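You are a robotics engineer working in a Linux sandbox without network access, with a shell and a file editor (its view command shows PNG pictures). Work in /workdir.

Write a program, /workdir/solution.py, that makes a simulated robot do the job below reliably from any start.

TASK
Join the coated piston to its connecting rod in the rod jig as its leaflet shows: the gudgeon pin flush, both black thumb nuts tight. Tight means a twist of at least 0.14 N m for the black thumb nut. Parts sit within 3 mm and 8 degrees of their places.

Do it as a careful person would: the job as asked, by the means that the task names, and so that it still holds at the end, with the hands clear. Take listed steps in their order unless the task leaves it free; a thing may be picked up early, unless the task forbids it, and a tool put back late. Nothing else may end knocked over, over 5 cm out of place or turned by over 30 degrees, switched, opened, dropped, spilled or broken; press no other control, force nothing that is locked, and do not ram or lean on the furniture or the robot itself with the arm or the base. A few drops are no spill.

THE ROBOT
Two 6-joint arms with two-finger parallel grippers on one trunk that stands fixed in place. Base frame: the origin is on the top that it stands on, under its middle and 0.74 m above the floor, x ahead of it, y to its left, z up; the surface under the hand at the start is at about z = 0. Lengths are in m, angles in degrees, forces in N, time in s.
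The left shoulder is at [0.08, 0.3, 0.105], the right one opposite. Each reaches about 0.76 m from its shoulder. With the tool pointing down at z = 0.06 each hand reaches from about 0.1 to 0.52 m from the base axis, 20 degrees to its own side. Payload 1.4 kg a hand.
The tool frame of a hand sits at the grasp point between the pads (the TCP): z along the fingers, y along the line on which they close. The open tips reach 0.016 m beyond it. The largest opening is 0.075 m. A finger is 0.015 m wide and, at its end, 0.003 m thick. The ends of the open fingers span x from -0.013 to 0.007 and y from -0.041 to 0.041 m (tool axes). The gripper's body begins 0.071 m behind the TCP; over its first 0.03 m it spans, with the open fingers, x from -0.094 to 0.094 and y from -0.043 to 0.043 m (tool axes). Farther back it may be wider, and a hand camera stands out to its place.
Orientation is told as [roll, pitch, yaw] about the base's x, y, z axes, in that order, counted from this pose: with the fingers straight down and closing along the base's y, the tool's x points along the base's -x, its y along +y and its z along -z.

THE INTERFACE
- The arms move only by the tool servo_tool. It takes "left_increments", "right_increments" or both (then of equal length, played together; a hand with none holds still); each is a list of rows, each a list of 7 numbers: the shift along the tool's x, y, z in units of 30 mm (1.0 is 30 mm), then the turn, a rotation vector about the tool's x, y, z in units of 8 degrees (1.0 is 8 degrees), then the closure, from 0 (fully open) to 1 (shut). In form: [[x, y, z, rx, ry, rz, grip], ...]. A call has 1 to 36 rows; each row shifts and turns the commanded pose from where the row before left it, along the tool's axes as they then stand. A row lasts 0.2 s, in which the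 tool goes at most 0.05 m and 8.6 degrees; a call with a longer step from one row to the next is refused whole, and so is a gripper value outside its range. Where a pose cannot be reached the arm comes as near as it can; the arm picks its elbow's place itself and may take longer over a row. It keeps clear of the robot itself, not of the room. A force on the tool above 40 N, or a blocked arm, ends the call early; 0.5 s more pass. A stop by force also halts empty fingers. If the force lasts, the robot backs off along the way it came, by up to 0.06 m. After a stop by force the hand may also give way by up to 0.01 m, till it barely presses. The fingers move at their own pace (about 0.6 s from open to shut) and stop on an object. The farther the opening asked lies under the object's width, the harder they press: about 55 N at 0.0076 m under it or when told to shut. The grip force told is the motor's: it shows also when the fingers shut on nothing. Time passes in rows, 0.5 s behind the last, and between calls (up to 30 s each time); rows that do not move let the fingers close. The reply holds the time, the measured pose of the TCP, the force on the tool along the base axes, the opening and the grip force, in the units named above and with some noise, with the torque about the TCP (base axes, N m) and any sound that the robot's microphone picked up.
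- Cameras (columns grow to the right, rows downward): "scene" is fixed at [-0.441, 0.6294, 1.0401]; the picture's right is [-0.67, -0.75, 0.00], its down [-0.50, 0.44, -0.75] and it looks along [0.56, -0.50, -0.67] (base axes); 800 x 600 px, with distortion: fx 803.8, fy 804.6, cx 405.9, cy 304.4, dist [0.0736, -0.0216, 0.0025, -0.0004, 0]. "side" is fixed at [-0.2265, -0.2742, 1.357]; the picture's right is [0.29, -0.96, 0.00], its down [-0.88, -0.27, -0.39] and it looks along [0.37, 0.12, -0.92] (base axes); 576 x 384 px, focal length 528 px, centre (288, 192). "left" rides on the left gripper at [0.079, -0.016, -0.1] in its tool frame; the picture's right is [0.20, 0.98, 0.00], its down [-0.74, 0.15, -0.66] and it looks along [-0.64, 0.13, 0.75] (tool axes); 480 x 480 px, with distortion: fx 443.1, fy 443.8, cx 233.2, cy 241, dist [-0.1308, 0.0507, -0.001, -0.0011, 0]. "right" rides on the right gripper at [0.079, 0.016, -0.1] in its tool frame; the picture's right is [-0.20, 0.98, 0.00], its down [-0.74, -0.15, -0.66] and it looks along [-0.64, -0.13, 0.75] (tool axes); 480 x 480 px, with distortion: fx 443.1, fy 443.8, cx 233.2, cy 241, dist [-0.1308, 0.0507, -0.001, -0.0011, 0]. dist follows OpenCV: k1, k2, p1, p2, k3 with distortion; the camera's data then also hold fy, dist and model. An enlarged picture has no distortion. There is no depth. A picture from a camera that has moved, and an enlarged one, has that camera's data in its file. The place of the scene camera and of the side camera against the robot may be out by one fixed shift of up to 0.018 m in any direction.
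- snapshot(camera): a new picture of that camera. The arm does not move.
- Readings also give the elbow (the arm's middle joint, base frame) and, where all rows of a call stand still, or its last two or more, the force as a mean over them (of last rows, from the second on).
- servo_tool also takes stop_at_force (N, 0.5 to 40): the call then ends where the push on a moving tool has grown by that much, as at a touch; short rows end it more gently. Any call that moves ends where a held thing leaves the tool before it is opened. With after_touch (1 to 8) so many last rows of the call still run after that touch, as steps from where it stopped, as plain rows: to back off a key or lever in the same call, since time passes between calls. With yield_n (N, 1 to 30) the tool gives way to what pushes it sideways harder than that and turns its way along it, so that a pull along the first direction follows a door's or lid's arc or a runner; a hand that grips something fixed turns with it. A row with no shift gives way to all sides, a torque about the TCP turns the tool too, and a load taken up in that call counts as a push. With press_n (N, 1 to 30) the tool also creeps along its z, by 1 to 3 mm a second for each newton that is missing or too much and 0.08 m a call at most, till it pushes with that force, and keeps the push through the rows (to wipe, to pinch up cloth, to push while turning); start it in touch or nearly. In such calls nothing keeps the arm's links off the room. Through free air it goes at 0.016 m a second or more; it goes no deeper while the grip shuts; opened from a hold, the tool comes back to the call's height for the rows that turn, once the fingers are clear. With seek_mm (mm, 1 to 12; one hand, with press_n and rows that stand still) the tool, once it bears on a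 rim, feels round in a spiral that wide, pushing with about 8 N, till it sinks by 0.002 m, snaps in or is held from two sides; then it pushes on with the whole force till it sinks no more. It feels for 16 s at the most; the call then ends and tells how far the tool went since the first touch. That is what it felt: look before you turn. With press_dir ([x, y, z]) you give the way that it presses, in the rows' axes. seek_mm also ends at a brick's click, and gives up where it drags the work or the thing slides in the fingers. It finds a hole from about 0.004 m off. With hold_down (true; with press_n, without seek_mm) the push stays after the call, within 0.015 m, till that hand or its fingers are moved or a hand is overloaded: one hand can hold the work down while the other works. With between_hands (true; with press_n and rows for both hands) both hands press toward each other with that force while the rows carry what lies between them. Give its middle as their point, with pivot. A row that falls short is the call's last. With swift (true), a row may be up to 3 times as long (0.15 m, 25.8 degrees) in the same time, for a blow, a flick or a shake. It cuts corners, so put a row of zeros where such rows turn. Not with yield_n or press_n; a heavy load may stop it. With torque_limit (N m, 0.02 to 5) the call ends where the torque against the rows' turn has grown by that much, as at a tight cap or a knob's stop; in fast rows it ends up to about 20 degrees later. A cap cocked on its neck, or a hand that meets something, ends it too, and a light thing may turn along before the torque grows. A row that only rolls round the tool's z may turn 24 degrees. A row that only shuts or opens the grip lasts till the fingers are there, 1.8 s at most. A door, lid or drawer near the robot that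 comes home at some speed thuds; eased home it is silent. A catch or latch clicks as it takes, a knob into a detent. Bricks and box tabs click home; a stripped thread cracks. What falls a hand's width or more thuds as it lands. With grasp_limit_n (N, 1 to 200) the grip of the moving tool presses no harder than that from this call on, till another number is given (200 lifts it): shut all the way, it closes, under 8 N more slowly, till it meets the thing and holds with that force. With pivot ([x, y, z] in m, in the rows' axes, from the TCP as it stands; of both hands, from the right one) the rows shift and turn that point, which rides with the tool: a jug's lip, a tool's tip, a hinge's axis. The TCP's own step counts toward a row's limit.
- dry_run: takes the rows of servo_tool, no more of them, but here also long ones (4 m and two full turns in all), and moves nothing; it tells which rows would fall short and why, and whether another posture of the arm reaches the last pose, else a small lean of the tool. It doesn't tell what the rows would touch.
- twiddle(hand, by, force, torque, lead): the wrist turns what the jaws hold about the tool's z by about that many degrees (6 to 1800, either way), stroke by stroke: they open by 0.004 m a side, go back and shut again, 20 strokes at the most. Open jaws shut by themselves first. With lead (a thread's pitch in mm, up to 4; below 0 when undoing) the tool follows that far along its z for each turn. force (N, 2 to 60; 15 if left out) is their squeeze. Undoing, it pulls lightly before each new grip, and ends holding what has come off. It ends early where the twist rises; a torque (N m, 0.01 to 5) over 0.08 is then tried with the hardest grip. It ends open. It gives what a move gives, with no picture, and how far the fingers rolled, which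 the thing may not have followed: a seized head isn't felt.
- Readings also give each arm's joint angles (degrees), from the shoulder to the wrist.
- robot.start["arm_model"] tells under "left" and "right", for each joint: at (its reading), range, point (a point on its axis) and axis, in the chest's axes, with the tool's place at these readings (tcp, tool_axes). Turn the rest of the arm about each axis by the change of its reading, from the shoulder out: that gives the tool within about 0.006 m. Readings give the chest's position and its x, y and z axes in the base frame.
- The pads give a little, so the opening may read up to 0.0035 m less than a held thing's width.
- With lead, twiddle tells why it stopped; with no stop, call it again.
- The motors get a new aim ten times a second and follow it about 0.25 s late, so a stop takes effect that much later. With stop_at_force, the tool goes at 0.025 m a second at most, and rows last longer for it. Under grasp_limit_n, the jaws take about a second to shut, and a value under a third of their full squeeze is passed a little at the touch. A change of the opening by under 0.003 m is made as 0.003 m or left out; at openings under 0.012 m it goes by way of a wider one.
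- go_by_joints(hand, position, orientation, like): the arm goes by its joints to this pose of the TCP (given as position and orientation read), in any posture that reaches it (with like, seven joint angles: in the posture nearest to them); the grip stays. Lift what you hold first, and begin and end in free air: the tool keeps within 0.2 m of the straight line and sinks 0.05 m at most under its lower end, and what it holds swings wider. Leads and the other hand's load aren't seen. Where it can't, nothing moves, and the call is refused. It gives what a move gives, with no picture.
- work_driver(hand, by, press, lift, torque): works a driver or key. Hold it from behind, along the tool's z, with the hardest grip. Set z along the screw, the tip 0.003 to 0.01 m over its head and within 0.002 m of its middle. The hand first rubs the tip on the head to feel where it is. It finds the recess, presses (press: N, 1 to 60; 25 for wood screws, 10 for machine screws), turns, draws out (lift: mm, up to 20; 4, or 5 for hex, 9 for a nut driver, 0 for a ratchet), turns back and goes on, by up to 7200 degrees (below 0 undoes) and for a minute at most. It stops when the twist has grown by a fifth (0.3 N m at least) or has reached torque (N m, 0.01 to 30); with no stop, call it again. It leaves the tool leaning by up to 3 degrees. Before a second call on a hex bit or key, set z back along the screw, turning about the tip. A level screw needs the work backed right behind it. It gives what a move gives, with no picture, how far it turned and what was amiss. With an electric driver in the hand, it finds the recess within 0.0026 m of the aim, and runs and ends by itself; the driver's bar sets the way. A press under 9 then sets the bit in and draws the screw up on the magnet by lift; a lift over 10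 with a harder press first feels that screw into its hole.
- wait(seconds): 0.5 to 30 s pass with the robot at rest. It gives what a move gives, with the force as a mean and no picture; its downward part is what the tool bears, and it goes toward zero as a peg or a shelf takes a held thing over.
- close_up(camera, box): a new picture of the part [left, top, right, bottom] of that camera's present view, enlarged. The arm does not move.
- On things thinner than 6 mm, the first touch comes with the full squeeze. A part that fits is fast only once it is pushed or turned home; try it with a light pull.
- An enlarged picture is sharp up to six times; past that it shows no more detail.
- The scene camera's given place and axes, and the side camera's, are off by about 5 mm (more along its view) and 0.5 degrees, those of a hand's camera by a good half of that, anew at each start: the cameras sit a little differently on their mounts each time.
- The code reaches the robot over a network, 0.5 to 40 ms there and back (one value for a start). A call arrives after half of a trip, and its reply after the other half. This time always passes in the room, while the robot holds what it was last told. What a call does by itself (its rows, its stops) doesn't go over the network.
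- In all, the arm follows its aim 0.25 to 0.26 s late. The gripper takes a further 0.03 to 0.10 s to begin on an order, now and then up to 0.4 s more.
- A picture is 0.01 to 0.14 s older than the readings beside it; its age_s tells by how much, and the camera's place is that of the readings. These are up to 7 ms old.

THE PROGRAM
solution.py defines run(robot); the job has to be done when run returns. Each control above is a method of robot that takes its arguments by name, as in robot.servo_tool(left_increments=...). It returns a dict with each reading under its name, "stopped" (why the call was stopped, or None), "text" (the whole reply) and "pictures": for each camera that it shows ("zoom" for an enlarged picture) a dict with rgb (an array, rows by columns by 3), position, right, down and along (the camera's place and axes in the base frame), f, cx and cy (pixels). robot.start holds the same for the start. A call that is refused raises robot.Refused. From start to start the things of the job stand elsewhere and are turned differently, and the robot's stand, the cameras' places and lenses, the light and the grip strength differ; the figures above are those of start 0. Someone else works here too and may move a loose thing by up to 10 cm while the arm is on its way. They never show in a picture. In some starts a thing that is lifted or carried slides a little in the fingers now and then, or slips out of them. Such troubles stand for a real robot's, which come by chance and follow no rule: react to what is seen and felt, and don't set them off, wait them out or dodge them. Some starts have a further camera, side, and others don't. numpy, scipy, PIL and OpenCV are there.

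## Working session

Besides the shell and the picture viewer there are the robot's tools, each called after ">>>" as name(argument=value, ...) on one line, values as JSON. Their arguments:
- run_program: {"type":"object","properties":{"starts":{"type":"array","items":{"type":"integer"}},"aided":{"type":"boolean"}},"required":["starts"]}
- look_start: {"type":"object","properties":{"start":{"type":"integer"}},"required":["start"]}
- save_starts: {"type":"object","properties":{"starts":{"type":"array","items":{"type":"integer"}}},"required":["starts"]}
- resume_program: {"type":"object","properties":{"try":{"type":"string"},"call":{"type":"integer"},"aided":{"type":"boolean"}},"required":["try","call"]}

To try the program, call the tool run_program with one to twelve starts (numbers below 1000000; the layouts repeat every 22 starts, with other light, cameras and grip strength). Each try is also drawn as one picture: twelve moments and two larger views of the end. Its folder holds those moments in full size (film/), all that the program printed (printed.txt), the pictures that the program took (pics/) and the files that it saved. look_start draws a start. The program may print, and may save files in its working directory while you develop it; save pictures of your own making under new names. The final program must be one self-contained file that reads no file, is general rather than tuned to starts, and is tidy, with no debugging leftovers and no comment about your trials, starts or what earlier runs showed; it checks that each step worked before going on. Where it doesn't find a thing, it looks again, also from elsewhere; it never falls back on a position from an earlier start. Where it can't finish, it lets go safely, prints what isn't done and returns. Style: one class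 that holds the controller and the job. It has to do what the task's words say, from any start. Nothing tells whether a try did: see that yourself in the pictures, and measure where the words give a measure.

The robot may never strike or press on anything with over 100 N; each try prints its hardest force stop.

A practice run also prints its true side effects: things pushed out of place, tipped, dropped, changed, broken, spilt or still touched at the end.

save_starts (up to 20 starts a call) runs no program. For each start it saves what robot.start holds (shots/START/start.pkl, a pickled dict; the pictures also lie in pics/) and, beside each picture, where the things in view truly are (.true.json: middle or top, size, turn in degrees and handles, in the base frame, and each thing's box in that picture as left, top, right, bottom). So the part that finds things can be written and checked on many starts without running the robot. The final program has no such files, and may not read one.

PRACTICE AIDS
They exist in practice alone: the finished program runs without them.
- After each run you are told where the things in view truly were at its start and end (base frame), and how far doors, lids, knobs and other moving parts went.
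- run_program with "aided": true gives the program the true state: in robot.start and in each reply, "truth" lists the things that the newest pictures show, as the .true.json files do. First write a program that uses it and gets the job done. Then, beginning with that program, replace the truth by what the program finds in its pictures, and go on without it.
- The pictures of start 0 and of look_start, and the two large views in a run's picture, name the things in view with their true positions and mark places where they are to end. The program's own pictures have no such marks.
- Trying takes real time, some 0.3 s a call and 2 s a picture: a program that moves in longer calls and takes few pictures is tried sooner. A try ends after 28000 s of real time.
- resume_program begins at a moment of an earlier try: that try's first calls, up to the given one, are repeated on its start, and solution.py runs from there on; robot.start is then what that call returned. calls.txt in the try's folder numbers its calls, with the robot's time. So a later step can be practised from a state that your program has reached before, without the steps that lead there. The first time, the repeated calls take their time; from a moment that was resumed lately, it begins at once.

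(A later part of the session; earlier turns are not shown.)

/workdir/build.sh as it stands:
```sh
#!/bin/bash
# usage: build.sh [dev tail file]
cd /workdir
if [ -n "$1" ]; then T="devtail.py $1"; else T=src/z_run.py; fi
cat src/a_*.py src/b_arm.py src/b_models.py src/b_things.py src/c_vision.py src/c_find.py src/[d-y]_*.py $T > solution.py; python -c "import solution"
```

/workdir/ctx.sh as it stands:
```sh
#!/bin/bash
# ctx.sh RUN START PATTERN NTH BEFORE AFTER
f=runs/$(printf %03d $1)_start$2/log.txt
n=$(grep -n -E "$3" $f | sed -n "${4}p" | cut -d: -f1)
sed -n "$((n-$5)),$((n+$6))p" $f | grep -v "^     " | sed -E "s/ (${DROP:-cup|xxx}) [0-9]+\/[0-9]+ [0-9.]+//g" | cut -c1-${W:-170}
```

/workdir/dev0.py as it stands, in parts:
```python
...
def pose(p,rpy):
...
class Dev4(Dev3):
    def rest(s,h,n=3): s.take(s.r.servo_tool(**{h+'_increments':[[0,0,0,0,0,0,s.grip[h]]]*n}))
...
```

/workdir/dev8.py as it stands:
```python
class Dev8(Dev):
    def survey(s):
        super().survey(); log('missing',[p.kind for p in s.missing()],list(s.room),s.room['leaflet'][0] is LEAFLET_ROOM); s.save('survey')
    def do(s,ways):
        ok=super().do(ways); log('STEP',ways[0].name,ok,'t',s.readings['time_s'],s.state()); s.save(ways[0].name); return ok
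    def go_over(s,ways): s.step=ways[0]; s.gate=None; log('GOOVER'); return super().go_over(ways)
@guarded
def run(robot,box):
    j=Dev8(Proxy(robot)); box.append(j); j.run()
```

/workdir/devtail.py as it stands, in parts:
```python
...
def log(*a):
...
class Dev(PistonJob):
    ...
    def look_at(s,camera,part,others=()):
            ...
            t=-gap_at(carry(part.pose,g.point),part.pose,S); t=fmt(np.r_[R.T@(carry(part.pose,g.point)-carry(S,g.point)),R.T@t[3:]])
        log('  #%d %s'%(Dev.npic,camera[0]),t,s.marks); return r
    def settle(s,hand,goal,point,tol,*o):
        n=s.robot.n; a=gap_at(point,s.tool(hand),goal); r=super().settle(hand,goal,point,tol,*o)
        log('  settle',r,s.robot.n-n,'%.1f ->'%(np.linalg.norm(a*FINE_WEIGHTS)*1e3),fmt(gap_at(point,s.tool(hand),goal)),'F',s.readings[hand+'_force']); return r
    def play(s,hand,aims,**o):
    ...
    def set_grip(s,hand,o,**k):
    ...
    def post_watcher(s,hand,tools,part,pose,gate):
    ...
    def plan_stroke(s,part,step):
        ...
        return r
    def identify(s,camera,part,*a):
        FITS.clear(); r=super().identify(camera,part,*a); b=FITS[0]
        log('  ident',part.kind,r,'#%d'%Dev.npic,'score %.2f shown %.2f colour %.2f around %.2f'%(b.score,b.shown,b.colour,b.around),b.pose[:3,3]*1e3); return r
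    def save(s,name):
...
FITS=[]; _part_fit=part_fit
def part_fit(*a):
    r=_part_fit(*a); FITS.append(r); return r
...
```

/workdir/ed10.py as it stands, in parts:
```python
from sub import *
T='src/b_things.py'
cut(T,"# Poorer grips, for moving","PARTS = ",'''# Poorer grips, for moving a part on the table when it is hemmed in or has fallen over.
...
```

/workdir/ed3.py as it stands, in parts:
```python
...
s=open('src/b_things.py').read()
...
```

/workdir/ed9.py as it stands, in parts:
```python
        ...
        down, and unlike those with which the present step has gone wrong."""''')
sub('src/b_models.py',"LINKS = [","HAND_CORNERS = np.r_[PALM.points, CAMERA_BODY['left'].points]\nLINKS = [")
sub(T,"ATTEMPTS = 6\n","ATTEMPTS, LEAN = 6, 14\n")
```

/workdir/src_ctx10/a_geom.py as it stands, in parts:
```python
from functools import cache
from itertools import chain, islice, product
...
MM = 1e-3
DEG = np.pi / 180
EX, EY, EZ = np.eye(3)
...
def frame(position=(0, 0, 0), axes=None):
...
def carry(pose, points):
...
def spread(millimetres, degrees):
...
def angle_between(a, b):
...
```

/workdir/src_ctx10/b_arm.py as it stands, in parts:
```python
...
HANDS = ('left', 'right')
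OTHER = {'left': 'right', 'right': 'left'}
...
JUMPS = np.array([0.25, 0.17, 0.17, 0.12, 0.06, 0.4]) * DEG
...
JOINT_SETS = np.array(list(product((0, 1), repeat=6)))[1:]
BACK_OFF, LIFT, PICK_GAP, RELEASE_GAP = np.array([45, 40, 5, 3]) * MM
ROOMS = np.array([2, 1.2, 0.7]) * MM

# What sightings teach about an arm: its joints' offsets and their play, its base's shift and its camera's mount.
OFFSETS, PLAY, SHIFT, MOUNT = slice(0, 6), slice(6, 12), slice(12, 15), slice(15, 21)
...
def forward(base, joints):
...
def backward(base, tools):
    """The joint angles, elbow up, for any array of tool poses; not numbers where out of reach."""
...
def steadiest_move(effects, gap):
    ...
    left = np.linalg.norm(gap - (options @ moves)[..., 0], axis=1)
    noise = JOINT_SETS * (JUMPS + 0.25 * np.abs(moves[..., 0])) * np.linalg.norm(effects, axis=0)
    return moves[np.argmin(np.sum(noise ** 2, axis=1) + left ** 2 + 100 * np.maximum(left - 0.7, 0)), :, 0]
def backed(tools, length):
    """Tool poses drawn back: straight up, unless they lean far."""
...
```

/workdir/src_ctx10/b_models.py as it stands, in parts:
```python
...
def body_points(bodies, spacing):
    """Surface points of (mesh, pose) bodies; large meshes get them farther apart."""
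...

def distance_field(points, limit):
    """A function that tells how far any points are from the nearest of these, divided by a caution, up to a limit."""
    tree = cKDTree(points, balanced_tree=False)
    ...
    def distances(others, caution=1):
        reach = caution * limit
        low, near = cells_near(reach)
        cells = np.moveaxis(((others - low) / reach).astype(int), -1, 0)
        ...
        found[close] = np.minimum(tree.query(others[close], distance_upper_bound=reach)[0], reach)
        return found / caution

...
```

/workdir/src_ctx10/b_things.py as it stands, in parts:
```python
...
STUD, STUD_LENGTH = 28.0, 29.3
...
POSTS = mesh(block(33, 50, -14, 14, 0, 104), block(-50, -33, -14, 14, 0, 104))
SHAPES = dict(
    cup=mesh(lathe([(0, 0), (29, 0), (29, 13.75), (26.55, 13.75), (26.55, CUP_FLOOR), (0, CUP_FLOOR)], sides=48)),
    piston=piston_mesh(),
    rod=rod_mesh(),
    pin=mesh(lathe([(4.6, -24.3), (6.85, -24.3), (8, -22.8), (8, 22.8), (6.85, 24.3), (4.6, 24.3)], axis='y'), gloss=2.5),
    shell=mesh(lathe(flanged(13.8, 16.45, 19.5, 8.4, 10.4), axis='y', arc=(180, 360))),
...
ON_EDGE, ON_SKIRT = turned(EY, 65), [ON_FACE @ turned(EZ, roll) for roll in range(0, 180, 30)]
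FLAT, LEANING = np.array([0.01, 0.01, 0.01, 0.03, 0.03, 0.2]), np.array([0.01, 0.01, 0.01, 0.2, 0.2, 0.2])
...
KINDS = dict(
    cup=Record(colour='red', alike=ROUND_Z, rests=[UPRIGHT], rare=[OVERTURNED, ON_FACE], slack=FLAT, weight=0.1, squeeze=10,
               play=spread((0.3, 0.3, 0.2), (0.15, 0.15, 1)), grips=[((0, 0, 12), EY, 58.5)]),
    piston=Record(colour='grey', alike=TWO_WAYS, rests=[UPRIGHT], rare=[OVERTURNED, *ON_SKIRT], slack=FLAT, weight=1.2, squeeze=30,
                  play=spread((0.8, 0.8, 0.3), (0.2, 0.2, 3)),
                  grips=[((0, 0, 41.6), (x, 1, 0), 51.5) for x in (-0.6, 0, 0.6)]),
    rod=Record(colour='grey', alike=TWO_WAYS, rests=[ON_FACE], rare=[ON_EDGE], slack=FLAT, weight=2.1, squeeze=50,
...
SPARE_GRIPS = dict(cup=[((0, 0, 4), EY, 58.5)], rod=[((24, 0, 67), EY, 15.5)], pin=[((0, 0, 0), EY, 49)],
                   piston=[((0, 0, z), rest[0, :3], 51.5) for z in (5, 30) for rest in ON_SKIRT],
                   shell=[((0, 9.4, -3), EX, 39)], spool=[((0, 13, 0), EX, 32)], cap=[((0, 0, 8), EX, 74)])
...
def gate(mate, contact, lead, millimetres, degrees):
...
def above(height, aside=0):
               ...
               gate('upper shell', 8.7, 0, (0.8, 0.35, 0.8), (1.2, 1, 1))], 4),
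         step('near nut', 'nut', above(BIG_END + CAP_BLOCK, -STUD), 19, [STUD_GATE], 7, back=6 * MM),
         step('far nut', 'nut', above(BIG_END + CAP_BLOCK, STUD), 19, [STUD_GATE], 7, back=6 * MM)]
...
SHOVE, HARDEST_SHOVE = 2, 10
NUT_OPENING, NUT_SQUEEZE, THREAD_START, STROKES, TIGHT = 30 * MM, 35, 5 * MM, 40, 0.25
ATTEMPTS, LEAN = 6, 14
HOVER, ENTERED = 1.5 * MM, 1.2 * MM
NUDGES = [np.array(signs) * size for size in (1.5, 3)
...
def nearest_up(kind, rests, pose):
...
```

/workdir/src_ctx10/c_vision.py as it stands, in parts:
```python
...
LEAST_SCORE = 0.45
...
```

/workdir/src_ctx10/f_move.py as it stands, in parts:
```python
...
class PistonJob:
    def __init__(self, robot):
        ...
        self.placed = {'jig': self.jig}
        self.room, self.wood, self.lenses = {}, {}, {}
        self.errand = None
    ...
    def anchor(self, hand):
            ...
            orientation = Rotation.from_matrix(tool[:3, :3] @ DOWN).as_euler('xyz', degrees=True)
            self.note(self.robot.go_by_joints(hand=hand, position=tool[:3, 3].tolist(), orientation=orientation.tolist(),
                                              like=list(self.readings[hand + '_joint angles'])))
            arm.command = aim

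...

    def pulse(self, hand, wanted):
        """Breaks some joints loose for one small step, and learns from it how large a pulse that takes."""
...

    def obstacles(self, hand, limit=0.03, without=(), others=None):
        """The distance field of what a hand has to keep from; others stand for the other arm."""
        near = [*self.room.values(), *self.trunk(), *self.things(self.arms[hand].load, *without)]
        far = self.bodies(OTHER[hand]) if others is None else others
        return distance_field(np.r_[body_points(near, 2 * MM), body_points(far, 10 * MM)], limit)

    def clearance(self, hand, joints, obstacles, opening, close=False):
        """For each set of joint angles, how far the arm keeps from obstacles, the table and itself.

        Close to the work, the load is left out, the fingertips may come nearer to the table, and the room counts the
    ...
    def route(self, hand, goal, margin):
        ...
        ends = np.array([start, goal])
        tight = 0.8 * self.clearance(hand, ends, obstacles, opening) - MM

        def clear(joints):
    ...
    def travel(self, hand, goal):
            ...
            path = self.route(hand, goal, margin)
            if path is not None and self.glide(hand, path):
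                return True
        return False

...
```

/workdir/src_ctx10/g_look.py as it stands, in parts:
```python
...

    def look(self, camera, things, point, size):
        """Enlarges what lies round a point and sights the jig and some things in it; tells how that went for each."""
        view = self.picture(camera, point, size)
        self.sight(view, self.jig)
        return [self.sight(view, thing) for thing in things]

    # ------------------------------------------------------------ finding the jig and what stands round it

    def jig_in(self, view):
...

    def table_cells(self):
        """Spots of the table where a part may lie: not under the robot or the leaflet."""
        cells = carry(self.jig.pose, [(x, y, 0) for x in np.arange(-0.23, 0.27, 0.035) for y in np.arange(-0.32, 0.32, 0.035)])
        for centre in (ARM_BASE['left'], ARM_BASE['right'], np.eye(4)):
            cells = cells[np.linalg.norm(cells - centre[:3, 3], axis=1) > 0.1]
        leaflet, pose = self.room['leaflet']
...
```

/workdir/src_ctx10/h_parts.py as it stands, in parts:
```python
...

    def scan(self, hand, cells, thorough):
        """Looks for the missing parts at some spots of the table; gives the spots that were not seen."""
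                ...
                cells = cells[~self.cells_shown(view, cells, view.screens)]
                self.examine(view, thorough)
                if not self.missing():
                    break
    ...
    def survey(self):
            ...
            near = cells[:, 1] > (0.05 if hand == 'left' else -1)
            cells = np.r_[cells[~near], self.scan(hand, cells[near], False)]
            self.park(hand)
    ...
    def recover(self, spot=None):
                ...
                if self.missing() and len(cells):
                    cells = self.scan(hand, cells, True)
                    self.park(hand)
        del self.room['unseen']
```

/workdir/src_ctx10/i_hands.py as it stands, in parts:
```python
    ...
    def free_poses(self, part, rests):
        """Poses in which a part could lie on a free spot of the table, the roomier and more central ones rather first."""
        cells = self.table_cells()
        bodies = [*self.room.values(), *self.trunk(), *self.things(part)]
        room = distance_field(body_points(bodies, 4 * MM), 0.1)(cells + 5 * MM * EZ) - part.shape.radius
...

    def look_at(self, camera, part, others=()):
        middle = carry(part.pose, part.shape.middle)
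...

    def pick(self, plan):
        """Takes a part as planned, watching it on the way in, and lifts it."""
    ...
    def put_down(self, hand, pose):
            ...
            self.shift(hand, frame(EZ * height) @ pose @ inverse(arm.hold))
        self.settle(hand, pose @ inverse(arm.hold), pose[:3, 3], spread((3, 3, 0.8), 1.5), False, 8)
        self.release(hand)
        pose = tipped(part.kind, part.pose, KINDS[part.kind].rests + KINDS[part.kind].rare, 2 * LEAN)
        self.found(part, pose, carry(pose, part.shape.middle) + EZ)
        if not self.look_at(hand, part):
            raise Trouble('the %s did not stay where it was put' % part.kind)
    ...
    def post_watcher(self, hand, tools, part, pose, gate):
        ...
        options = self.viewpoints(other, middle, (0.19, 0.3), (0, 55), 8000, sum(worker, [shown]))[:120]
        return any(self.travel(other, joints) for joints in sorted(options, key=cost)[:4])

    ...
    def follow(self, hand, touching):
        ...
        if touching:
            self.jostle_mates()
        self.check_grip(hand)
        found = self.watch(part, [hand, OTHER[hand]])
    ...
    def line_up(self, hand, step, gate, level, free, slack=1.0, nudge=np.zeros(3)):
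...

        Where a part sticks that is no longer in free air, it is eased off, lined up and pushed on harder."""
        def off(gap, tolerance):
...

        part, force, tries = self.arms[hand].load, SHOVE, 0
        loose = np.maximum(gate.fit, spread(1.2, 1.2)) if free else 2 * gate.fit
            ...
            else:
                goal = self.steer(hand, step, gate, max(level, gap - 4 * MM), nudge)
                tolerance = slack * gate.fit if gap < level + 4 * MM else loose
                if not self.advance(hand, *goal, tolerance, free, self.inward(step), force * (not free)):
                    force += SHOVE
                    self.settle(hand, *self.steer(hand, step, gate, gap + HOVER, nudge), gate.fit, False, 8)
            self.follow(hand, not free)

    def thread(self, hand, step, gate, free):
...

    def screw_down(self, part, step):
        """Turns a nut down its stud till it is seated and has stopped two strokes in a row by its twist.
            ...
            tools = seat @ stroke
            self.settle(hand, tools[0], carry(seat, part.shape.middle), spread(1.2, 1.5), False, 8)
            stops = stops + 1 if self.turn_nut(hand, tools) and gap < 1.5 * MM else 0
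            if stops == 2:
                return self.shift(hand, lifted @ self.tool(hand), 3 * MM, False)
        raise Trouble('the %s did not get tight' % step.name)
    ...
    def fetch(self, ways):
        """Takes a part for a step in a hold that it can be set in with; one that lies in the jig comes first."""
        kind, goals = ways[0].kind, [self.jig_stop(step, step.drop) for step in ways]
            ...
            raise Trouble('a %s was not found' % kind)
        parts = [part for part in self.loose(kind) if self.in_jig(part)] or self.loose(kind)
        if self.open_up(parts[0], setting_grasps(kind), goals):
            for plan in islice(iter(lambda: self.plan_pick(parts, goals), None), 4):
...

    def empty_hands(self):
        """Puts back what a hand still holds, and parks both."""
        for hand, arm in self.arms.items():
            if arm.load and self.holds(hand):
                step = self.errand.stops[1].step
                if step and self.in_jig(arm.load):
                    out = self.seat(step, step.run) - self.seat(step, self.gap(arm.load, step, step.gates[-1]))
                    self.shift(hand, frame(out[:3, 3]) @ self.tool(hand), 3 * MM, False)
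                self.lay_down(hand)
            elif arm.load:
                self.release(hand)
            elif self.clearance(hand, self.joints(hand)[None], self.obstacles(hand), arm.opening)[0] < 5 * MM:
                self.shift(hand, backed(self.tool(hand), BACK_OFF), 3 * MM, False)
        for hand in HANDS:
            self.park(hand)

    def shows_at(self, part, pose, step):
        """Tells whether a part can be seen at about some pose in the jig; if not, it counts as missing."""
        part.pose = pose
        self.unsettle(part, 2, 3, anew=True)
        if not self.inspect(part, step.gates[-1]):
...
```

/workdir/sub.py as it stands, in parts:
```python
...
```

```bash
cd /workdir && grep -n -E "TROUBLE|PICK|STEP|REGROUP" runs/028_start14/log.txt | cut -c1-150 | head -24; W=150 DROP="cup|jig" ./ctx.sh 28 14 "SHOVE" 1 6 22
```

```text
15:PICK spool RELAY right 20.3 at [ 358.45 -164.36   24.46] tilts [25, 4] tcp [-2.27  0.    8.53] z [-0.09  0.   -1.  ] x [-1.    0.    0.09] way None
31:PICK cup cup right 16.9 at [ 473.98 -120.78    0.11] tilts [15, 15] tcp [-2.67  0.   21.95] z [ 0.26  0.   -0.97] x [-0.97  0.   -0.26] way [0. 0. 
93:STEP cup True t 414.2 
97:PICK piston piston right 17.4 at [272.62 168.32   0.2 ] tilts [30, 30] tcp [-4.75  0.   43.82] z [ 0.5   0.   -0.87] x [-0.87  0.   -0.5 ] way [0. 
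151:STEP piston True t 539.6 
157:PICK rod RELAY left 18.8 at [408.75  58.42   7.88] tilts [16, 16] tcp [ 0.    9.95 88.33] z [ 0.   -0.97  0.26] x [ 0.   -0.26 -0.97] way None cpu
171:PICK rod rod left 17.7 at [260.78 134.6    7.52] tilts [4, 84] tcp [ 0.   10.52 88.91] z [ 0.   -1.   -0.09] x [ 0.    0.09 -1.  ] way [0. 0. 1.] 
253:STEP rod True t 752.6 
259:PICK pin gudgeon pin right 10.3 at [ 278.66 -179.06    8.25] tilts [33, 30] tcp [ -0.   -24.65  11.52] z [ 0.    0.5  -0.87] x [-0.   -0.87 -0.5 ]
338:TROUBLE the gudgeon pin did not go home
339:REGROUP gudgeon pin
347:PICK pin gudgeon pin right 8.6 at [ 285.12 -175.8     8.04] tilts [33, 48] tcp [ -7.4  -24.65   8.82] z [ 0.56  0.5  -0.66] x [ 0.32 -0.87 -0.38] 
372:TROUBLE the pin has slid in the fingers
373:REGROUP gudgeon pin
382:PICK pin RELAY right 11.8 at [ 290.95 -171.81    8.06] tilts [30, 50] tcp [-6.57 23.9   7.83] z [ 0.56 -0.5  -0.66] x [ 0.32  0.87 -0.38] way None
396:PICK pin gudgeon pin left 19.2 at [250.38  51.36  24.35] tilts [39, 50] tcp [ 0.   26.29  3.04] z [ 0.   -0.77 -0.64] x [ 0.    0.64 -0.77] way [0
491:STEP gudgeon pin True t 1341.7 
498:PICK shell lower shell right 19.6 at [ 167.17 -200.83   19.5 ] tilts [20, 19] tcp [ 9.84  0.   -0.23] z [ 0.34  0.   -0.94] x [-0.94  0.   -0.34] 
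547:STEP lower shell True t 1431.6 
555:PICK spool journal right 21.7 at [182.93 -51.53  16.19] tilts [1, 18] tcp [-4.29  0.    3.01] z [ 0.34  0.   -0.94] x [-0.94  0.   -0.34] way [0. 
601:STEP journal True t 1535.8 
610:PICK shell upper shell right 14.5 at [ 445.67 -242.5     0.09] tilts [25, 23] tcp [ 13.99   0.   -25.69] z [-0.42  0.    0.91] x [0.91 0.   0.42] 
653:STEP upper shell True t 1629.3 
663:PICK cap cap right 19.1 at [ 434.59 -312.63    0.13] tilts [25, 23] tcp [23.65  0.   20.33] z [ 0.42  0.   -0.91] x [-0.91  0.   -0.42] way [0. 0.
  #153 r [-0.33 -0.03  8.96 | 0.39  0.54 -0.15]  pis 62/245 0.8 rod 54/380 0.4
 thread piston 3.3
  settle False 8 4.0 -> [-0.61  0.43 -1.88 |-0.46 -0.16  0.39] F [-2.6, 2.4, -2.6]
  #154 l [ 0.78  0.22  7.20 | 0.66  0.14 -0.18]  rod 63/555 0.2
  #155 r [ 0.77  0.17  7.26 | 0.61  0.18 -0.50]  pis 60/245 0.9 rod 54/363 0.1
  settle False 8 2.6 -> [-0.64  0.70 -2.48 |-0.02 -0.22  1.21] F [-0.4, 0.5, -1.9]
  SHOVE [ 0.    0.65  0.55  1.72  0.19 -0.  ] left [ 0.22 -0.07  3.91 |-0.29 -0.19 -0.18] F [0.0, 0.9, -2.9]
  #156 l [-0.34  1.08  0.68 | 0.70  0.04  0.32]  rod 63/547 0.5
  #157 r [ 0.02  1.35  0.77 | 0.74  0.05  0.10]  pis 54/234 0.5 rod 54/336 0.2
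  settle True 3 4.3 -> [-0.96 -0.10 -0.20 |-0.06  0.35  0.08] F [-0.2, 0.2, -0.1]
  #158 l [ 0.53 -0.32  5.00 | 0.05 -0.40 -0.11]  rod 63/557 0.0
  #159 r [ 0.45 -0.29  4.97 | 0.25 -0.33 -1.02]  pis 58/232 1.6 rod 54/351 0.4
  settle True 2 4.1 -> [-0.10 -0.14  0.27 |-0.62 -0.15  0.90] F [-0.8, 0.9, -2.2]
  #160 l [-0.06  0.16  0.56 | 0.67  0.11 -0.86]  rod 62/549 0.1
  #161 r [-0.02 -0.17  0.58 | 0.51  0.11 -1.39]  pis 58/251 1.2 rod 55/323 0.2
 through
  grip left 67.0 -> 67.2 0.1
  #162 l [ 0.35 -1.04  0.29 | 0.14  0.81 -0.96]  rod 65/402 2.9
  #163 r [ 0.15 -0.25  0.28 |-0.39  0.90 -1.23]  pis 60/250 0.4 rod 58/378 1.4
  #164 l [ 0.11 -0.01  0.20 |-0.11  0.89 -1.27]  rod 65/392 0.7
  #165 r [ 0.12 -0.07  0.22 |-0.25  0.90 -1.41]  pis 62/246 0.2 rod 56/378 0.2
STEP rod True t 752.6 
CHECKPOINT rod call 512 t 752.6 cpu 147
 open_up pin right 13.3 room 2.0 9s
PICK pin gudgeon pin right 10.3 at [ 278.66 -179.06    8.25] tilts [33, 30] tcp [ -0.   -24.65  11.52] z [ 0.    0.5  -0.87] x [-0.   -0.87 -0.5 ] way
  grip right 26.0 -> 27.8 0.0
```

```bash
cd /workdir && sed -n '300,340p' runs/028_start14/log.txt | sed -E "s/ (cup|jig) [0-9]+\/[0-9]+ [0-9.]+//g" | cut -c1-130
```

```text
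  #190 l [-0.15 -33.60  0.16 | 1.21  0.98  0.62]  pis 60/325 0.3 rod 54/116 0.6 pin 59/59 1.5
  settle False 8 4.1 -> [ 0.27  3.02  0.10 |-0.66 -0.90 -0.20] F [0.0, -5.3, -0.5]
  SHOVE [ 0.41 -0.03 -0.14 -0.7   1.58  0.  ] left [-0.09  4.28  0.02 |-0.35 -0.17  0.70] F [1.1, -4.9, 0.3]
  settle True 2 1.5 -> [-0.02 -0.66 -0.16 |-0.25 -0.17  0.40] F [0.4, -0.8, -0.8]
  #191 r [-0.02 -33.63  0.46 | 0.20  0.21 -0.88]  pis 53/192 1.6 rod 63/88 1.2 pin 74/184 0.2
  #192 l [ 0.03 -32.99  0.27 | 0.19  0.20 -1.08]  pis 61/342 4.1 rod 50/118 0.7 pin 65/51 1.1
  settle False 2 4.1 -> [-0.22  3.40 -0.35 |-0.22  0.12  0.62] F [1.5, -0.3, -1.0]
  SHOVE [ 0.83 -0.05 -0.28 -1.41  3.18  0.01] left [ 0.36  3.76 -0.43 | 0.16 -0.04  0.40] F [-0.8, -2.1, -2.1]
  settle True 2 1.7 -> [ 0.09  0.37  0.12 | 0.42 -0.07  0.35] F [0.4, 0.0, -2.4]
  #193 r [-0.01 -35.03  0.08 |-0.34  0.04 -0.14]  pis 56/188 0.2 rod 65/90 0.8 pin 75/181 0.1
  #194 l [-0.07 -34.79  0.05 |-0.28  0.05 -0.20]  pis 66/313 2.1 rod 54/111 0.4 pin 57/67 0.6
  settle False 1 4.0 -> [-0.01  3.45 -0.46 | 0.08 -0.05  0.25] F [1.4, 0.1, -1.3]
  SHOVE [ 1.25 -0.08 -0.41 -2.1   4.81  0.02] left [-0.39  1.70 -0.63 |-0.10  0.17 -0.07] F [1.8, -0.1, -1.8]
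  #195 r [ 0.21 -32.71  0.70 |-0.01 -0.18  0.40]  pis 55/174 1.6 rod 62/89 0.9 pin 75/184 0.1
  #196 l [-0.04 -32.47  0.52 |-0.06 -0.21 -0.36]  pis 65/345 0.7 rod 50/123 0.5 pin 65/51 1.0
  settle False 1 4.0 -> [ 0.09  3.99 -0.53 |-0.01  0.19  0.37] F [1.3, -0.8, 0.5]
  SHOVE [ 1.25 -0.08 -0.41 -2.11  4.78  0.01] left [ 0.56  3.54 -0.37 | 0.05  0.13  0.17] F [-2.0, -2.8, -0.7]
  settle True 1 2.0 -> [-0.15 -0.42  0.18 | 0.50  0.33  0.20] F [-0.3, -1.6, -0.7]
  #197 r [ 0.43 -33.37 -0.02 |-0.45 -0.25 -0.71]  pis 54/177 1.1 rod 65/83 0.4 pin 74/185 0.2
  #198 l [ 0.52 -33.50 -0.06 |-0.56 -0.21 -0.53]  pis 66/328 0.5 rod 51/119 0.4 pin 66/66 1.3
  settle False 1 4.1 -> [-0.51  3.49 -0.17 | 0.45  0.20  0.50] F [1.9, -0.7, -0.5]
  SHOVE [ 1.66 -0.11 -0.56 -2.85  6.41  0.02] left [-0.33  2.43 -0.43 | 0.11  0.05 -0.12] F [0.3, -0.7, -1.4]
  #199 r [ 0.26 -32.16  0.27 |-0.15 -0.03 -0.36]  pis 57/175 1.0 rod 62/88 0.5 pin 73/181 0.3
  #200 l [ 0.18 -32.12  0.27 |-0.12 -0.03 -0.37]  pis 67/343 0.4 rod 50/122 0.5 pin 60/54 0.5
  settle False 1 4.0 -> [-0.20  4.07 -0.34 | 0.12  0.03  0.37] F [3.6, -0.6, 0.5]
  SHOVE [ 1.66 -0.11 -0.55 -2.83  6.38  0.01] left [ 0.18  3.84 -0.40 | 0.12 -0.03  0.34] F [-0.8, -1.5, -1.8]
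  settle True 2 1.7 -> [ 0.21 -0.08  0.29 | 0.55  0.14  0.01] F [-0.6, -1.1, -2.1]
  #201 r [-0.30 -33.19 -0.33 |-0.60 -0.09  0.54]  pis 56/184 0.6 rod 65/91 0.9 pin 74/185 0.2
  #202 l [-0.27 -33.18 -0.34 |-0.63 -0.03  0.38]  pis 67/322 0.1 rod 50/114 0.4 pin 57/70 0.8
  settle False 1 4.0 -> [ 0.07  3.48 -0.02 | 0.43  0.08 -0.41] F [1.8, 0.5, -0.5]
  SHOVE [ 2.08 -0.14 -0.69 -3.54  8.01  0.02] left [ 0.45  2.02 -0.14 | 0.01 -0.22 -0.08] F [0.2, -2.8, -2.8]
  #203 r [-0.34 -31.69  0.13 |-0.11  0.21  0.40]  pis 59/176 0.6 rod 62/95 0.5 pin 74/176 0.1
  #204 l [-0.39 -31.69  0.11 |-0.11  0.25  0.67]  pis 67/357 0.2 rod 48/128 0.5 pin 55/60 0.4
  settle False 1 4.0 -> [ 0.18  4.44 -0.13 | 0.09 -0.29 -0.49] F [2.3, -1.0, -1.2]
  SHOVE [ 2.07 -0.13 -0.69 -3.51  7.97  0.03] left [-0.37  3.91 -0.23 |-0.07  0.24 -0.16] F [0.2, -4.1, -2.1]
  settle True 4 1.7 -> [ 0.12  0.56 -0.32 | 0.11  0.07  0.23] F [-0.8, 0.1, -1.8]
  #205 r [-0.10 -33.32  0.49 |-0.08 -0.04 -0.17]  pis 56/164 0.1 rod 63/93 0.6 pin 75/184 0.1
  #206 l [-0.19 -33.21  0.40 |-0.13  0.02 -0.47]  pis 66/333 0.3 rod 50/120 0.7 pin 57/66 0.7
TROUBLE the gudgeon pin did not go home
REGROUP gudgeon pin
  #207 r [-42.55 -71.41  9.54 | 7.50 15.92 -51.62]  pin 68/194 1.5
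```

```bash
cd /workdir && cat > e11.py <<'E'
from sub import *
# 1 steadiest move
sub('b_arm',"    noise = JOINT_SETS * (JUMPS + 0.25 * np.abs(moves[..., 0])) * np.linalg.norm(effects, axis=0)",
 "    noise = JOINT_SETS * (JUMPS + 0.25 * np.minimum(np.abs(moves[..., 0]), DEG)) * np.linalg.norm(effects, axis=0)")
sub('b_arm',"ROOMS = np.array([2, 1.2, 0.7]) * MM","ROOMS = np.array([2, 1.2, 0.7]) * MM\nSHYNESS = 16 * MM")
# 7 anchor
sub('a_geom',"from functools import cache","from contextlib import suppress\nfrom functools import cache")
sub('f_move','''            self.note(self.robot.go_by_joints(hand=hand, position=tool[:3, 3].tolist(), orientation=orientation.tolist(),
                                              like=list(self.readings[hand + '_joint angles'])))
''','''            with suppress(self.robot.Refused):
                self.note(self.robot.go_by_joints(hand=hand, position=tool[:3, 3].tolist(), orientation=orientation.tolist(),
                                                  like=list(self.readings[hand + '_joint angles'])))
''')
sub('f_move','''            if path is not None and self.glide(hand, path):
                return True
''','''            if path is not None and self.glide_afresh(hand, path):
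                return True
''')
sub('f_move','''    def pulse(self, hand, wanted):''','''    def glide_afresh(self, hand, path):
        """Glides from a newly set command, so that the small errors of many rows don't add up."""
        self.arms[hand].command = None
        return self.glide(hand, path)

    def pulse(self, hand, wanted):''')
# 8 shyness
sub('b_models','''def distance_field(points, limit):
    """A function that tells how far any points are from the nearest of these, divided by a caution, up to a limit."""''',
'''def distance_field(points, limit, margin=0.0):
    """A function that tells how far any points are from a margin round these, divided by a caution, up to a limit."""''')
sub('b_models',"reach = caution * limit\n","reach = caution * limit + margin\n")
sub('b_models',"return found / caution","return (found - margin) / caution")
cut('f_move',"    def obstacles(","    def clearance(",'''    def obstacles(self, hand, limit=0.03, without=(), others=None):
        """The distance field of what a hand has to keep from; others stand for the other arm. The robot shies from itself."""
        mast, *plates = self.trunk()
        things = [*self.room.values(), *plates, *self.things(self.arms[hand].load, *without)]
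        robot = [mast, *(self.bodies(OTHER[hand]) if others is None else others)]
        fields = distance_field(body_points(things, 2 * MM), limit), distance_field(body_points(robot, 10 * MM), limit, SHYNESS)
        return lambda points, caution: np.minimum(*(field(points, caution) for field in fields))

''')
sub('f_move','''        tight = 0.8 * self.clearance(hand, ends, obstacles, opening) - MM
''','''        room = self.clearance(hand, ends, obstacles, opening)
        tight = room - 0.2 * np.abs(room) - MM
''')
# 5 bearings
sub('g_look','''    def look(self, camera, things, point, size):
        """Enlarges what lies round a point and sights the jig and some things in it; tells how that went for each."""
        view = self.picture(camera, point, size)
        self.sight(view, self.jig)
        return [self.sight(view, thing) for thing in things]
''','''    def take_bearings(self, hand):
        """Learns where a hand's camera is from the jig in a whole picture; tells whether the jig was there."""
        return self.sight(self.picture(hand), self.jig)

    def look_at(self, hand, part, mates=()):
        """Enlarges a part and sights it after the jig and its mates. Where most of these don't fit, the camera is not
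        where it seems to be, and takes its bearings anew."""
        for _ in range(2):
            view = self.picture(hand, carry(part.pose, part.shape.middle), 2 * part.shape.radius + 0.05)
            fits = [self.sight(view, thing) for thing in [self.jig, *mates]]
            if fits.count(False) <= max(1, fits.count(True) - 1):
                return self.sight(view, part)
            slot = self.arms[hand].slot
            self.doubt[slot, slot][PLAY, PLAY] += np.eye(6) * (0.5 * DEG) ** 2
            self.take_bearings(hand)
        return None
''')
cut('i_hands',"    def look_at(","    def pick(","")
sub('i_hands',"        return any(self.travel(other, joints) for joints in sorted(options, key=cost)[:4])",
 "        return any(self.travel(other, joints) and self.take_bearings(other) for joints in sorted(options, key=cost)[:4])")
# 2 put down
sub('i_hands','''spread((3, 3, 0.8), 1.5), False, 8)
        self.release(hand)
''','''spread((3, 3, 0.8), 1.5), False, 8)
        if part.pose[2, 3] > pose[2, 3] + 8 * MM:
            raise Trouble('the %s was held up on its way down' % part.kind)
        self.release(hand)
''')
cut('i_hands',"    def empty_hands(","    def shows_at(",'''    def empty_hands(self):
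        """Puts back what a hand still holds, with the other one out of its way, and parks both."""
        for hand in sorted(HANDS, key=lambda hand: self.arms[hand].load is not None):
            arm = self.arms[hand]
            if arm.load and self.holds(hand):
                step = self.errand.stops[1].step
                if step and self.in_jig(arm.load):
                    out = self.seat(step, step.run) - self.seat(step, self.gap(arm.load, step, step.gates[-1]))
                    self.shift(hand, frame(out[:3, 3]) @ self.tool(hand), 3 * MM, False)
                self.park(OTHER[hand])
                self.lay_down(hand)
            elif arm.load:
                self.release(hand)
            elif self.clearance(hand, self.joints(hand)[None], self.obstacles(hand), arm.opening)[0] < 5 * MM:
                self.shift(hand, backed(self.tool(hand), BACK_OFF), 3 * MM, False)
            self.park(hand)
        for hand in HANDS:
            self.park(hand)

''')
sub('i_hands','''        cells = self.table_cells()
        bodies''','''        cells = self.table_cells(0.17)
        bodies''')
sub('g_look','''    def table_cells(self):
        """Spots of the table where a part may lie: not under the robot or the leaflet."""''','''    def table_cells(self, apart=0.1):
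        """Spots of the table where a part may lie: not under the leaflet, and apart from the robot."""''')
sub('g_look',"axis=1) > 0.1]","axis=1) > apart]")
# 3 piston
sub('b_things',"weight=1.2, squeeze=30","weight=1.2, squeeze=50")
sub('b_things',"for x in (-0.6, 0, 0.6)]","for x in (-0.7, -0.52, 0.52, 0.7)]")
sub('b_things',"piston=[((0, 0, z), rest[0, :3], 51.5) for z in (5, 30) for rest in ON_SKIRT]","piston=[((0, 0, z), rest[0, :3], 51.5) for z in (5, 30, 41.6) for rest in ON_SKIRT]")
# 10 wiggle, check hold
sub('i_hands','''                goal = self.steer(hand, step, gate, max(level, gap - 4 * MM), nudge)
                tolerance = slack * gate.fit if gap < level + 4 * MM else loose
                if not self.advance(hand, *goal, tolerance, free, self.inward(step), force * (not free)):
                    force += SHOVE
                    self.settle(hand, *self.steer(hand, step, gate, gap + HOVER, nudge), gate.fit, False, 8)
            self.follow(hand, not free)
''','''                goal = self.steer(hand, step, gate, max(level, gap - 4 * MM), nudge + wiggle)
                tolerance, wiggle = slack * gate.fit if gap < level + 4 * MM else loose, 0
                if not self.advance(hand, *goal, tolerance, free, self.inward(step), force * (not free)):
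                    force, wiggle = force + SHOVE, NUDGES[force // SHOVE] * (not free)
                    self.settle(hand, *self.steer(hand, step, gate, gap + HOVER, nudge + wiggle), gate.fit, False, 8)
            self.follow(hand, not free)
            self.check_hold(hand, step)
''')
sub('i_hands',"part, force, tries = self.arms[hand].load, SHOVE, 0","part, force, wiggle, tries = self.arms[hand].load, SHOVE, 0, 0")
sub('i_hands',"it is eased off, lined up and pushed on harder.","it is eased off and pushed on harder, a little aside.")
# 4 shells
sub('i_hands','''        """Takes a part for a step in a hold that it can be set in with; one that lies in the jig comes first."""''',
'''        """Takes a part for a step in a hold that it can be set in with: one that lies in the jig, or the right way up."""''')
sub('i_hands','''        parts = [part for part in self.loose(kind) if self.in_jig(part)] or self.loose(kind)
''','''        parts = self.loose(kind)
        parts = ([part for part in parts if self.in_jig(part)]
                 or [part for part in parts if nearest_up(kind, [ways[0].place], part.pose)[2] > 0.3] or parts)
''')
sub('b_things',"ATTEMPTS, LEAN = 6, 14","ATTEMPTS, LEAN = 9, 14")
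E
cp -r src src_ctx10b 2>/dev/null; python e11.py && grep -n "self.look(" src/*; grep -n "def imagined_view" -A12 src/*.py | cut -c1-150; grep -n "def silhouette" -A14 src/*.py | cut -c1-150; grep -n "^PLAY\|PLAY," src/b_arm.py
```

```text
src/c_find.py:85:def imagined_view(eye, point, size):
src/c_find.py-86-    """The view that a camera would have of what lies round a point."""
src/c_find.py-87-    return Record(pose=frame(eye, axes_along(point - eye)), focal=np.full(2, 480 * np.linalg.norm(point - eye) / size),
src/c_find.py-88-                  centre=np.full(2, 240), size=np.full(2, 480), screens=[])
src/c_find.py-89-
src/c_find.py-90-
src/c_find.py-91-def blur(view, bodies, screens, point, limit=LEANING):
src/c_find.py-92-    """The covariance that even the best fit of some bodies to a view is left with, as their meshes are not exact."""
src/c_find.py-93-    scale, sight = pixels_per_metre(view, point), point - view.pose[:3, 3]
src/c_find.py-94-    points, along = visible_edges(view, bodies, screens, 3 * MM * scale)
src/c_find.py-95-    radius, gloss = max((shape.radius, shape.gloss) for shape, _ in bodies)
src/c_find.py-96-    effects = edge_jacobian(view, frame(point), points, edge_pixels(view, points, along)[1]) / (gloss * EDGE_ERROR * scale)
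src/c_find.py-97-    depth = np.r_[sight, 0, 0, 0] * (0.15 if radius >= JIG.radius else 0.4) * gloss * MM / radius
src/c_find.py:34:def silhouette(view, bodies, grow=0):
src/c_find.py-35-    mask = np.zeros(view.size[::-1], np.uint8)
src/c_find.py-36-    triangles = front_triangles(view, bodies)
src/c_find.py-37-    for corners in np.clip(pixels(view, triangles[triangles[:, :, 2].min(1) > 0.003]), -2e4, 2e4):
src/c_find.py-38-        cv2.fillConvexPoly(mask, np.round(corners * 16).astype(np.int32), 1, shift=4)
src/c_find.py-39-    return widened(mask, grow)
src/c_find.py-40-
src/c_find.py-41-
src/c_find.py-42-def widened(mask, grow):
src/c_find.py-43-    if grow < 1:
src/c_find.py-44-        return mask > 0
src/c_find.py-45-    return cv2.distanceTransform((mask == 0).astype(np.uint8), cv2.DIST_L2, 3) <= grow
src/c_find.py-46-
src/c_find.py-47-
src/c_find.py-48-def pixels_per_metre(view, point):
34:OFFSETS, PLAY, SHIFT, MOUNT = slice(0, 6), slice(6, 12), slice(12, 15), slice(15, 21)
```

```bash
cd /workdir && cat > e12.py <<'E'
from sub import *
cut('g_look',"        for _ in range(2):\n            view = self.picture(hand, carry(part.pose","\n    # ------------------------------------------------------------ finding the jig",'''        for again in (False, True):
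            view = self.picture(hand, carry(part.pose, part.shape.middle), 2 * part.shape.radius + 0.05)
            fits = [self.sight(view, thing) for thing in [self.jig, *mates]]
            if again or fits.count(False) <= max(1, fits.count(True) - 1):
                return self.sight(view, part)
            slot = self.arms[hand].slot
            self.doubt[slot, slot][PLAY, PLAY] += np.eye(6) * (0.5 * DEG) ** 2
            self.take_bearings(hand)
''')
# hunches
sub('f_move',"self.room, self.wood, self.lenses = {}, {}, {}","self.room, self.wood, self.lenses, self.hunches = {}, {}, {}, []")
cut('h_parts',"    def identify(","    def scan(",'''    def identify(self, hand, part, quest, pose):
        """Enlarges a supposed part; tells whether it is that one. What only may be it is noted as a hunch."""
        middle = carry(pose, part.shape.middle)
        view = self.picture(hand, middle, 2 * part.shape.radius + 0.03)
        self.prepare(view)
        best = part_fit(view, part.kind, [pose] + lying_poses(part.kind, quest.rests, middle), quest.slack, 0.012, 4)
        stands_out = best.colour > best.around + 0.25 or KINDS[part.kind].colour != 'white'
        if best.score < 0.33 or best.shown < 0.5 or best.colour < 0.3 or not stands_out:
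            return False
        if best.score < quest.score or best.shown < quest.shown:
            self.note_hunch(hand, part, lowered(view.pose[:3, 3], part.shape, best.pose), view.pose[:3, 3])
            return False
        for kind in {other.kind for other in self.missing() if other.shape.radius > part.shape.radius}:
            rival = part_fit(view, kind, lying_poses(kind, KINDS[kind].rests, middle), KINDS[kind].slack, 0.025, 3)
            if rival.score > LEAST_SCORE and rival.colour > 0.3 and rival.merit > 0.8 * best.merit:
                if np.linalg.norm(carry(rival.pose, SHAPES[kind].middle) - middle) < 0.6 * SHAPES[kind].radius:
                    return False
        self.found(part, best.pose, view.pose[:3, 3])
        return True

    def note_hunch(self, hand, part, pose, eye):
        hunch = Record(hand=hand, kind=part.kind, pose=pose, middle=carry(pose, part.shape.middle), eye=eye, fresh=True)
        if not any((each.hand, each.kind) == (hand, part.kind) and np.linalg.norm(each.middle - hunch.middle) < 0.02
                   for each in self.hunches):
            self.hunches.append(hunch)

    def clutter(self, hand, joints, hunch):
        """How much of a hunch a hand's camera would have mixed up with known things; its old side counts as all."""
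        eye = (forward(self.arms[hand].base, joints) @ self.arms[hand].mount)[:3, 3]
        view = imagined_view(eye, hunch.middle, 0.2)
        mixed = silhouette(view, [(POSTS, self.jig.pose), *self.things(self.jig)], 8)
        old = angle_between(eye - hunch.middle, hunch.eye - hunch.middle) < 20
        return mixed[silhouette(view, [(SHAPES[hunch.kind], hunch.pose)])].mean() + old

    def follow_up(self, hand):
        """Looks again at a hand's hunches, each from another side."""
        for hunch in self.hunches:
            parts = [part for part in self.missing() if part.kind == hunch.kind]
            if parts and hunch.hand == hand and hunch.fresh:
                hunch.fresh, options = False, self.viewpoints(hand, hunch.middle, (0.2, 0.28), (50, 90))[:60]
                if len(options) and self.travel(hand, min(options, key=lambda joints: self.clutter(hand, joints, hunch))):
                    self.take_bearings(hand)
                    self.identify(hand, parts[0], quest_for(hunch.kind, 'again'), hunch.pose)

    def examine(self, view, manner='usual'):
        """Finds those missing parts that a new view shows."""
        self.find_tray(view)
        self.prepare(view)
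        for part in self.missing():
            quest = quest_for(part.kind, manner)
            if any(self.identify(view.camera, part, quest, each.pose) for each in self.candidates(view, part.kind, quest)[:2]):
                self.place_view(view)
                self.prepare(view)

''')
sub('h_parts',"    def scan(self, hand, cells, thorough):","    def scan(self, hand, cells, manner):")
sub('h_parts','''                self.examine(view, thorough)
''','''                self.examine(view, manner)
                if manner == 'thorough':
                    self.follow_up(hand)
''')
sub('h_parts',"cells[near], False)","cells[near], 'usual')")
sub('h_parts',"self.scan(hand, cells, True)","self.scan(hand, cells, 'thorough')")
sub('h_parts',"        del self.room['unseen']","        del self.room['unseen'], self.hunches[:]")
sub('c_find',"def part_fit(",'''def quest_for(kind, manner):
    """How a kind of part is sought: as it usually lies, or in any turn, at a first look or again. Gives the turns and
    their slack, and the score and the share of the part that have to show."""
    score, shown = dict(usual=(0.5, 0.7), thorough=(0.55, 0.9), again=(LEAST_SCORE, 0.7))[manner]
    if manner == 'usual':
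        return Record(rests=KINDS[kind].rests, slack=KINDS[kind].slack, score=score, shown=shown)
    return Record(rests=KINDS[kind].rests + KINDS[kind].rare, slack=LEANING, score=score, shown=shown)


def part_fit(''')
# nuts
cut('i_hands',"    def screw_down(","            self.jostle_mates()\n            self.unsettle(part, [0.3",'''    def straddle(self, hand, part, step, stroke):
        """Brings the open fingers down round a nut, at a pose of its stroke that can be reached from above."""
        def poses(height):
            return self.seat(step, self.gap(part, step, step.gates[0]) + height) @ stroke

        margins = self.margin(hand, backward(self.arms[hand].base, poses(OVER_NUT)))
        entry = np.argmax(np.minimum(margins, 3) + np.abs(poses(0)[:, :3, 1] @ self.jig.pose[:3, 1]))
        self.park(OTHER[hand])
        self.set_grip(hand, NUT_OPENING)
        self.go(hand, poses(OVER_NUT)[entry])
        self.post_watcher(hand, poses(0)[::3], part, part.pose, step.gates[0])
        self.watch(part)
        self.settle(hand, poses(OVER_NUT)[entry], part.pose[:3, 3], spread(1.5, 2))
        self.shift(hand, poses(3 * MM)[entry], 3 * MM, False)
        return poses(0)

    def screw_down(self, part, step):
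        """Turns a nut down its stud till it is seated and has stopped two strokes in a row by its twist.

        Each stroke is aimed between the stud and the stud's place in the jig, which keeps the rod upright."""
        hand, stroke = self.plan_stroke(part, step)
        arm, gate, lifted, stops = self.arms[hand], step.gates[0], frame(EZ * 3 * MM), 0
        tools = self.straddle(hand, part, step, stroke)
        for _ in range(STROKES):
            here = np.argmax(tools[:, :3, 0] @ self.tool(hand)[:3, 0])
            self.glide_afresh(hand, backward(arm.base, np.r_[lifted @ tools[here:0:-1], tools[:1]]))
''')
sub('i_hands','''spread(1.2, 1.5), False, 8)
            stops =''','''spread(1.2, 1.5), False, 8)
            if np.linalg.norm((tools[0] - self.tool(hand))[:3, 3]) > 6 * MM:
                raise Trouble('the hand was held up at the %s' % step.name)
            stops =''')
sub('b_things',"-STUD), 19,","-STUD), 23,"); sub('b_things'," STUD), 19,"," STUD), 23,")
sub('b_things',"NUT_OPENING, NUT_SQUEEZE, THREAD_START, STROKES, TIGHT = 30 * MM, 35, 5 * MM, 40, 0.25","NUT_OPENING, OVER_NUT, THREAD_START = 30 * MM, 18 * MM, 5 * MM\nNUT_SQUEEZE, STROKES, TIGHT = 35, 40, 0.25")
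sub('devtail.py',"        log('  #%d %s'%(Dev.npic,camera[0]),t,s.marks); return r\n","        log('  #%d %s'%(Dev.npic,camera[0]),t,s.marks); return r\n    def take_bearings(s,hand):\n        m=getattr(s,'marks',''); s.marks=''; r=super().take_bearings(hand); log('  bearings #%d'%Dev.npic,hand[0],r,s.marks,'AFTER'+m if '!' in m else ''); s.marks=''; return r\n")
sub('devtail.py',"log('  ident',part.kind,r,","log('  ident',part.kind,r,a[0].score,")
E
python e12.py && ./build.sh dev8.py && cat runs/028_start*/log.txt | grep -B3 "stroke" | grep settle | sed -E 's/.*\[(.*)\|.*/\1/' | awk '{d=sqrt($1*$1+$2*$2+$3*$3); h[int(d)]++} END{for(k in h) print k,h[k]}' | sort -n; cat t43.py | head -3; ls runs | tail -30
```

```text
0 145
1 48
2 3
3 3
4 7
5 4
6 11
7 8
8 2
9 1
from off import *
solution.LOG=open('/dev/null','w')
for x in sys.argv[1:]:
025_start7
025_start9
026_start1
026_start3
026_start4
026_start5
026_start6
026_start7
027_start0
027_start10
027_start11
027_start12
027_start13
027_start14
027_start15
027_start2
027_start8
027_start9
028_start1
028_start14
028_start15
028_start16
028_start17
028_start18
028_start19
028_start3
028_start4
028_start5
028_start6
028_start7
```

```bash
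cd /workdir && for s in 1 3 4 5 6 14 16 19; do echo -n "$s: "; grep -E -B3 "stroke|STROKE" runs/028_start$s/log.txt | grep -E "settle|STROKE" | sed -E 's/^STROKE.*/0 0 -99/; s/.*\[(.*)\|.*/\1/' | awk '{d=sqrt($1*$1+$2*$2+$3*$3); if($3==-99) printf("| "); else printf("%d ",d)} END{print ""}'; done; W=200 ./ctx.sh 28 16 "STROKE PLAN" 1 0 60 | grep -E "settle|stroke|STOP" | head -24
```

```text
1: | 0 0 0 1 0 1 1 0 1 0 0 1 1 0 0 | 0 0 0 0 0 0 0 6 1 6 6 4 7 6 9 6 7 4 | 0 1 
3: | 0 0 0 0 0 1 0 0 0 0 1 | 0 0 0 0 0 0 0 0 0 1 1 0 2 0 | 0 1 
4: | 0 0 1 0 0 0 1 0 0 0 0 0 5 1 1 0 1 | 
5: | 0 0 0 0 0 0 0 1 0 1 1 0 | 0 0 0 0 0 0 0 0 1 0 0 0 | 0 1 
6: | 0 0 1 0 0 0 1 0 0 0 0 0 0 0 1 1 4 2 | 0 0 0 0 1 0 8 8 7 7 6 7 7 7 7 6 1 6 | | 0 0 
14: | 0 0 1 0 0 0 1 5 4 3 1 0 | 0 1 0 1 1 0 0 1 1 0 0 1 5 4 3 6 3 0 | | 0 0 
16: | 0 0 0 0 0 0 0 0 0 0 0 0 0 1 | 0 1 0 1 0 1 0 0 1 0 6 | 4 5 0 0 2 6 | 1 1 
19: | 0 0 0 0 0 0 0 0 1 0 0 | 0 0 0 1 0 0 0 0 1 4 0 | 0 0 
  settle True 3 3.0 -> [ 0.14  0.71 -0.49 | 0.88  0.01 -0.40] F [0.1, 0.1, -0.8]
  stroke True None q [13.3, 2.3, 0.0, 94.6, 84.7, 93.4, 81.9] lag [ 0.02  0.16 -0.29  0.33 -0.1   0.78] F [-0.8, -0.7, 0.6] M [0.07, -0.03, 0.09] w 0.0178 []
  settle True 2 2.5 -> [-0.32  0.03 -0.17 | 0.73 -0.06 -0.11] F [1.1, -0.6, -0.7]
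  stroke True None q [13.6, 2.4, 0.0, 94.6, 84.5, 93.6, 82.1] lag [-0.18  0.    0.02  0.3   0.1   0.59] F [-0.7, -0.3, -0.8] M [0.06, -0.07, 0.06] w 0.0178 []
  settle True 4 2.9 -> [ 0.69 -0.11 -0.36 | 0.95 -0.30 -0.08] F [-2.7, -2.2, -1.6]
  stroke True None q [13.3, 2.2, 0.0, 94.9, 84.1, 93.6, 81.8] lag [ 0.    0.23 -0.16  0.53  0.08  0.82] F [-2.1, -0.5, -0.5] M [0.02, -0.07, 0.08] w 0.0178 []
  settle True 2 2.4 -> [-0.28  0.50 -0.48 | 0.62  0.36 -0.20] F [0.2, -0.2, 0.0]
  stroke True None q [13.2, 2.7, 0.0, 94.5, 84.4, 93.3, 81.7] lag [ 0.05 -0.29  0.34  0.12 -0.23  0.94] F [0.0, 0.6, 1.2] M [0.06, -0.06, 0.02] w 0.0178 []
  settle True 6 2.3 -> [ 0.57 -0.21  0.46 | 0.86  0.00 -0.18] F [1.3, 0.8, 1.1]
  stroke True None q [13.4, 2.3, 0.0, 95.2, 84.0, 93.4, 82.1] lag [-0.04  0.08 -0.28  0.52 -0.03  0.58] F [-0.1, -0.3, 0.0] M [0.1, -0.08, 0.02] w 0.0178 []
  settle True 0 0.5 -> [ 0.18 -0.33 -0.37 | 0.10 -0.06  0.23] F [1.5, 1.3, 0.6]
  stroke True None q [13.2, 2.3, 0.0, 95.1, 84.0, 93.6, 81.9] lag [ 0.12  0.07 -0.05  0.37  0.13  0.73] F [1.7, 1.3, 0.5] M [-0.02, -0.08, -0.01] w 0.0178 []
  settle True 1 1.9 -> [ 0.21 -0.63 -0.02 |-0.08 -0.19 -0.23] F [-1.4, -0.7, -1.8]
  stroke True None q [13.4, 2.3, 0.0, 95.1, 84.0, 93.7, 82.0] lag [ 0.05  0.05 -0.07  0.41  0.23  0.77] F [0.6, 0.3, 1.3] M [0.0, -0.06, 0.06] w 0.0178 []
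  settle True 1 1.3 -> [-0.42 -0.38  0.65 | 0.20 -0.34 -0.32] F [-0.9, -0.4, -2.4]
  stroke True None q [13.2, 2.4, 0.0, 95.4, 83.9, 93.5, 82.0] lag [ 0.14  0.   -0.26  0.41 -0.02  0.84] F [0.9, -0.4, -0.4] M [0.09, -0.04, 0.06] w 0.0178 []
```

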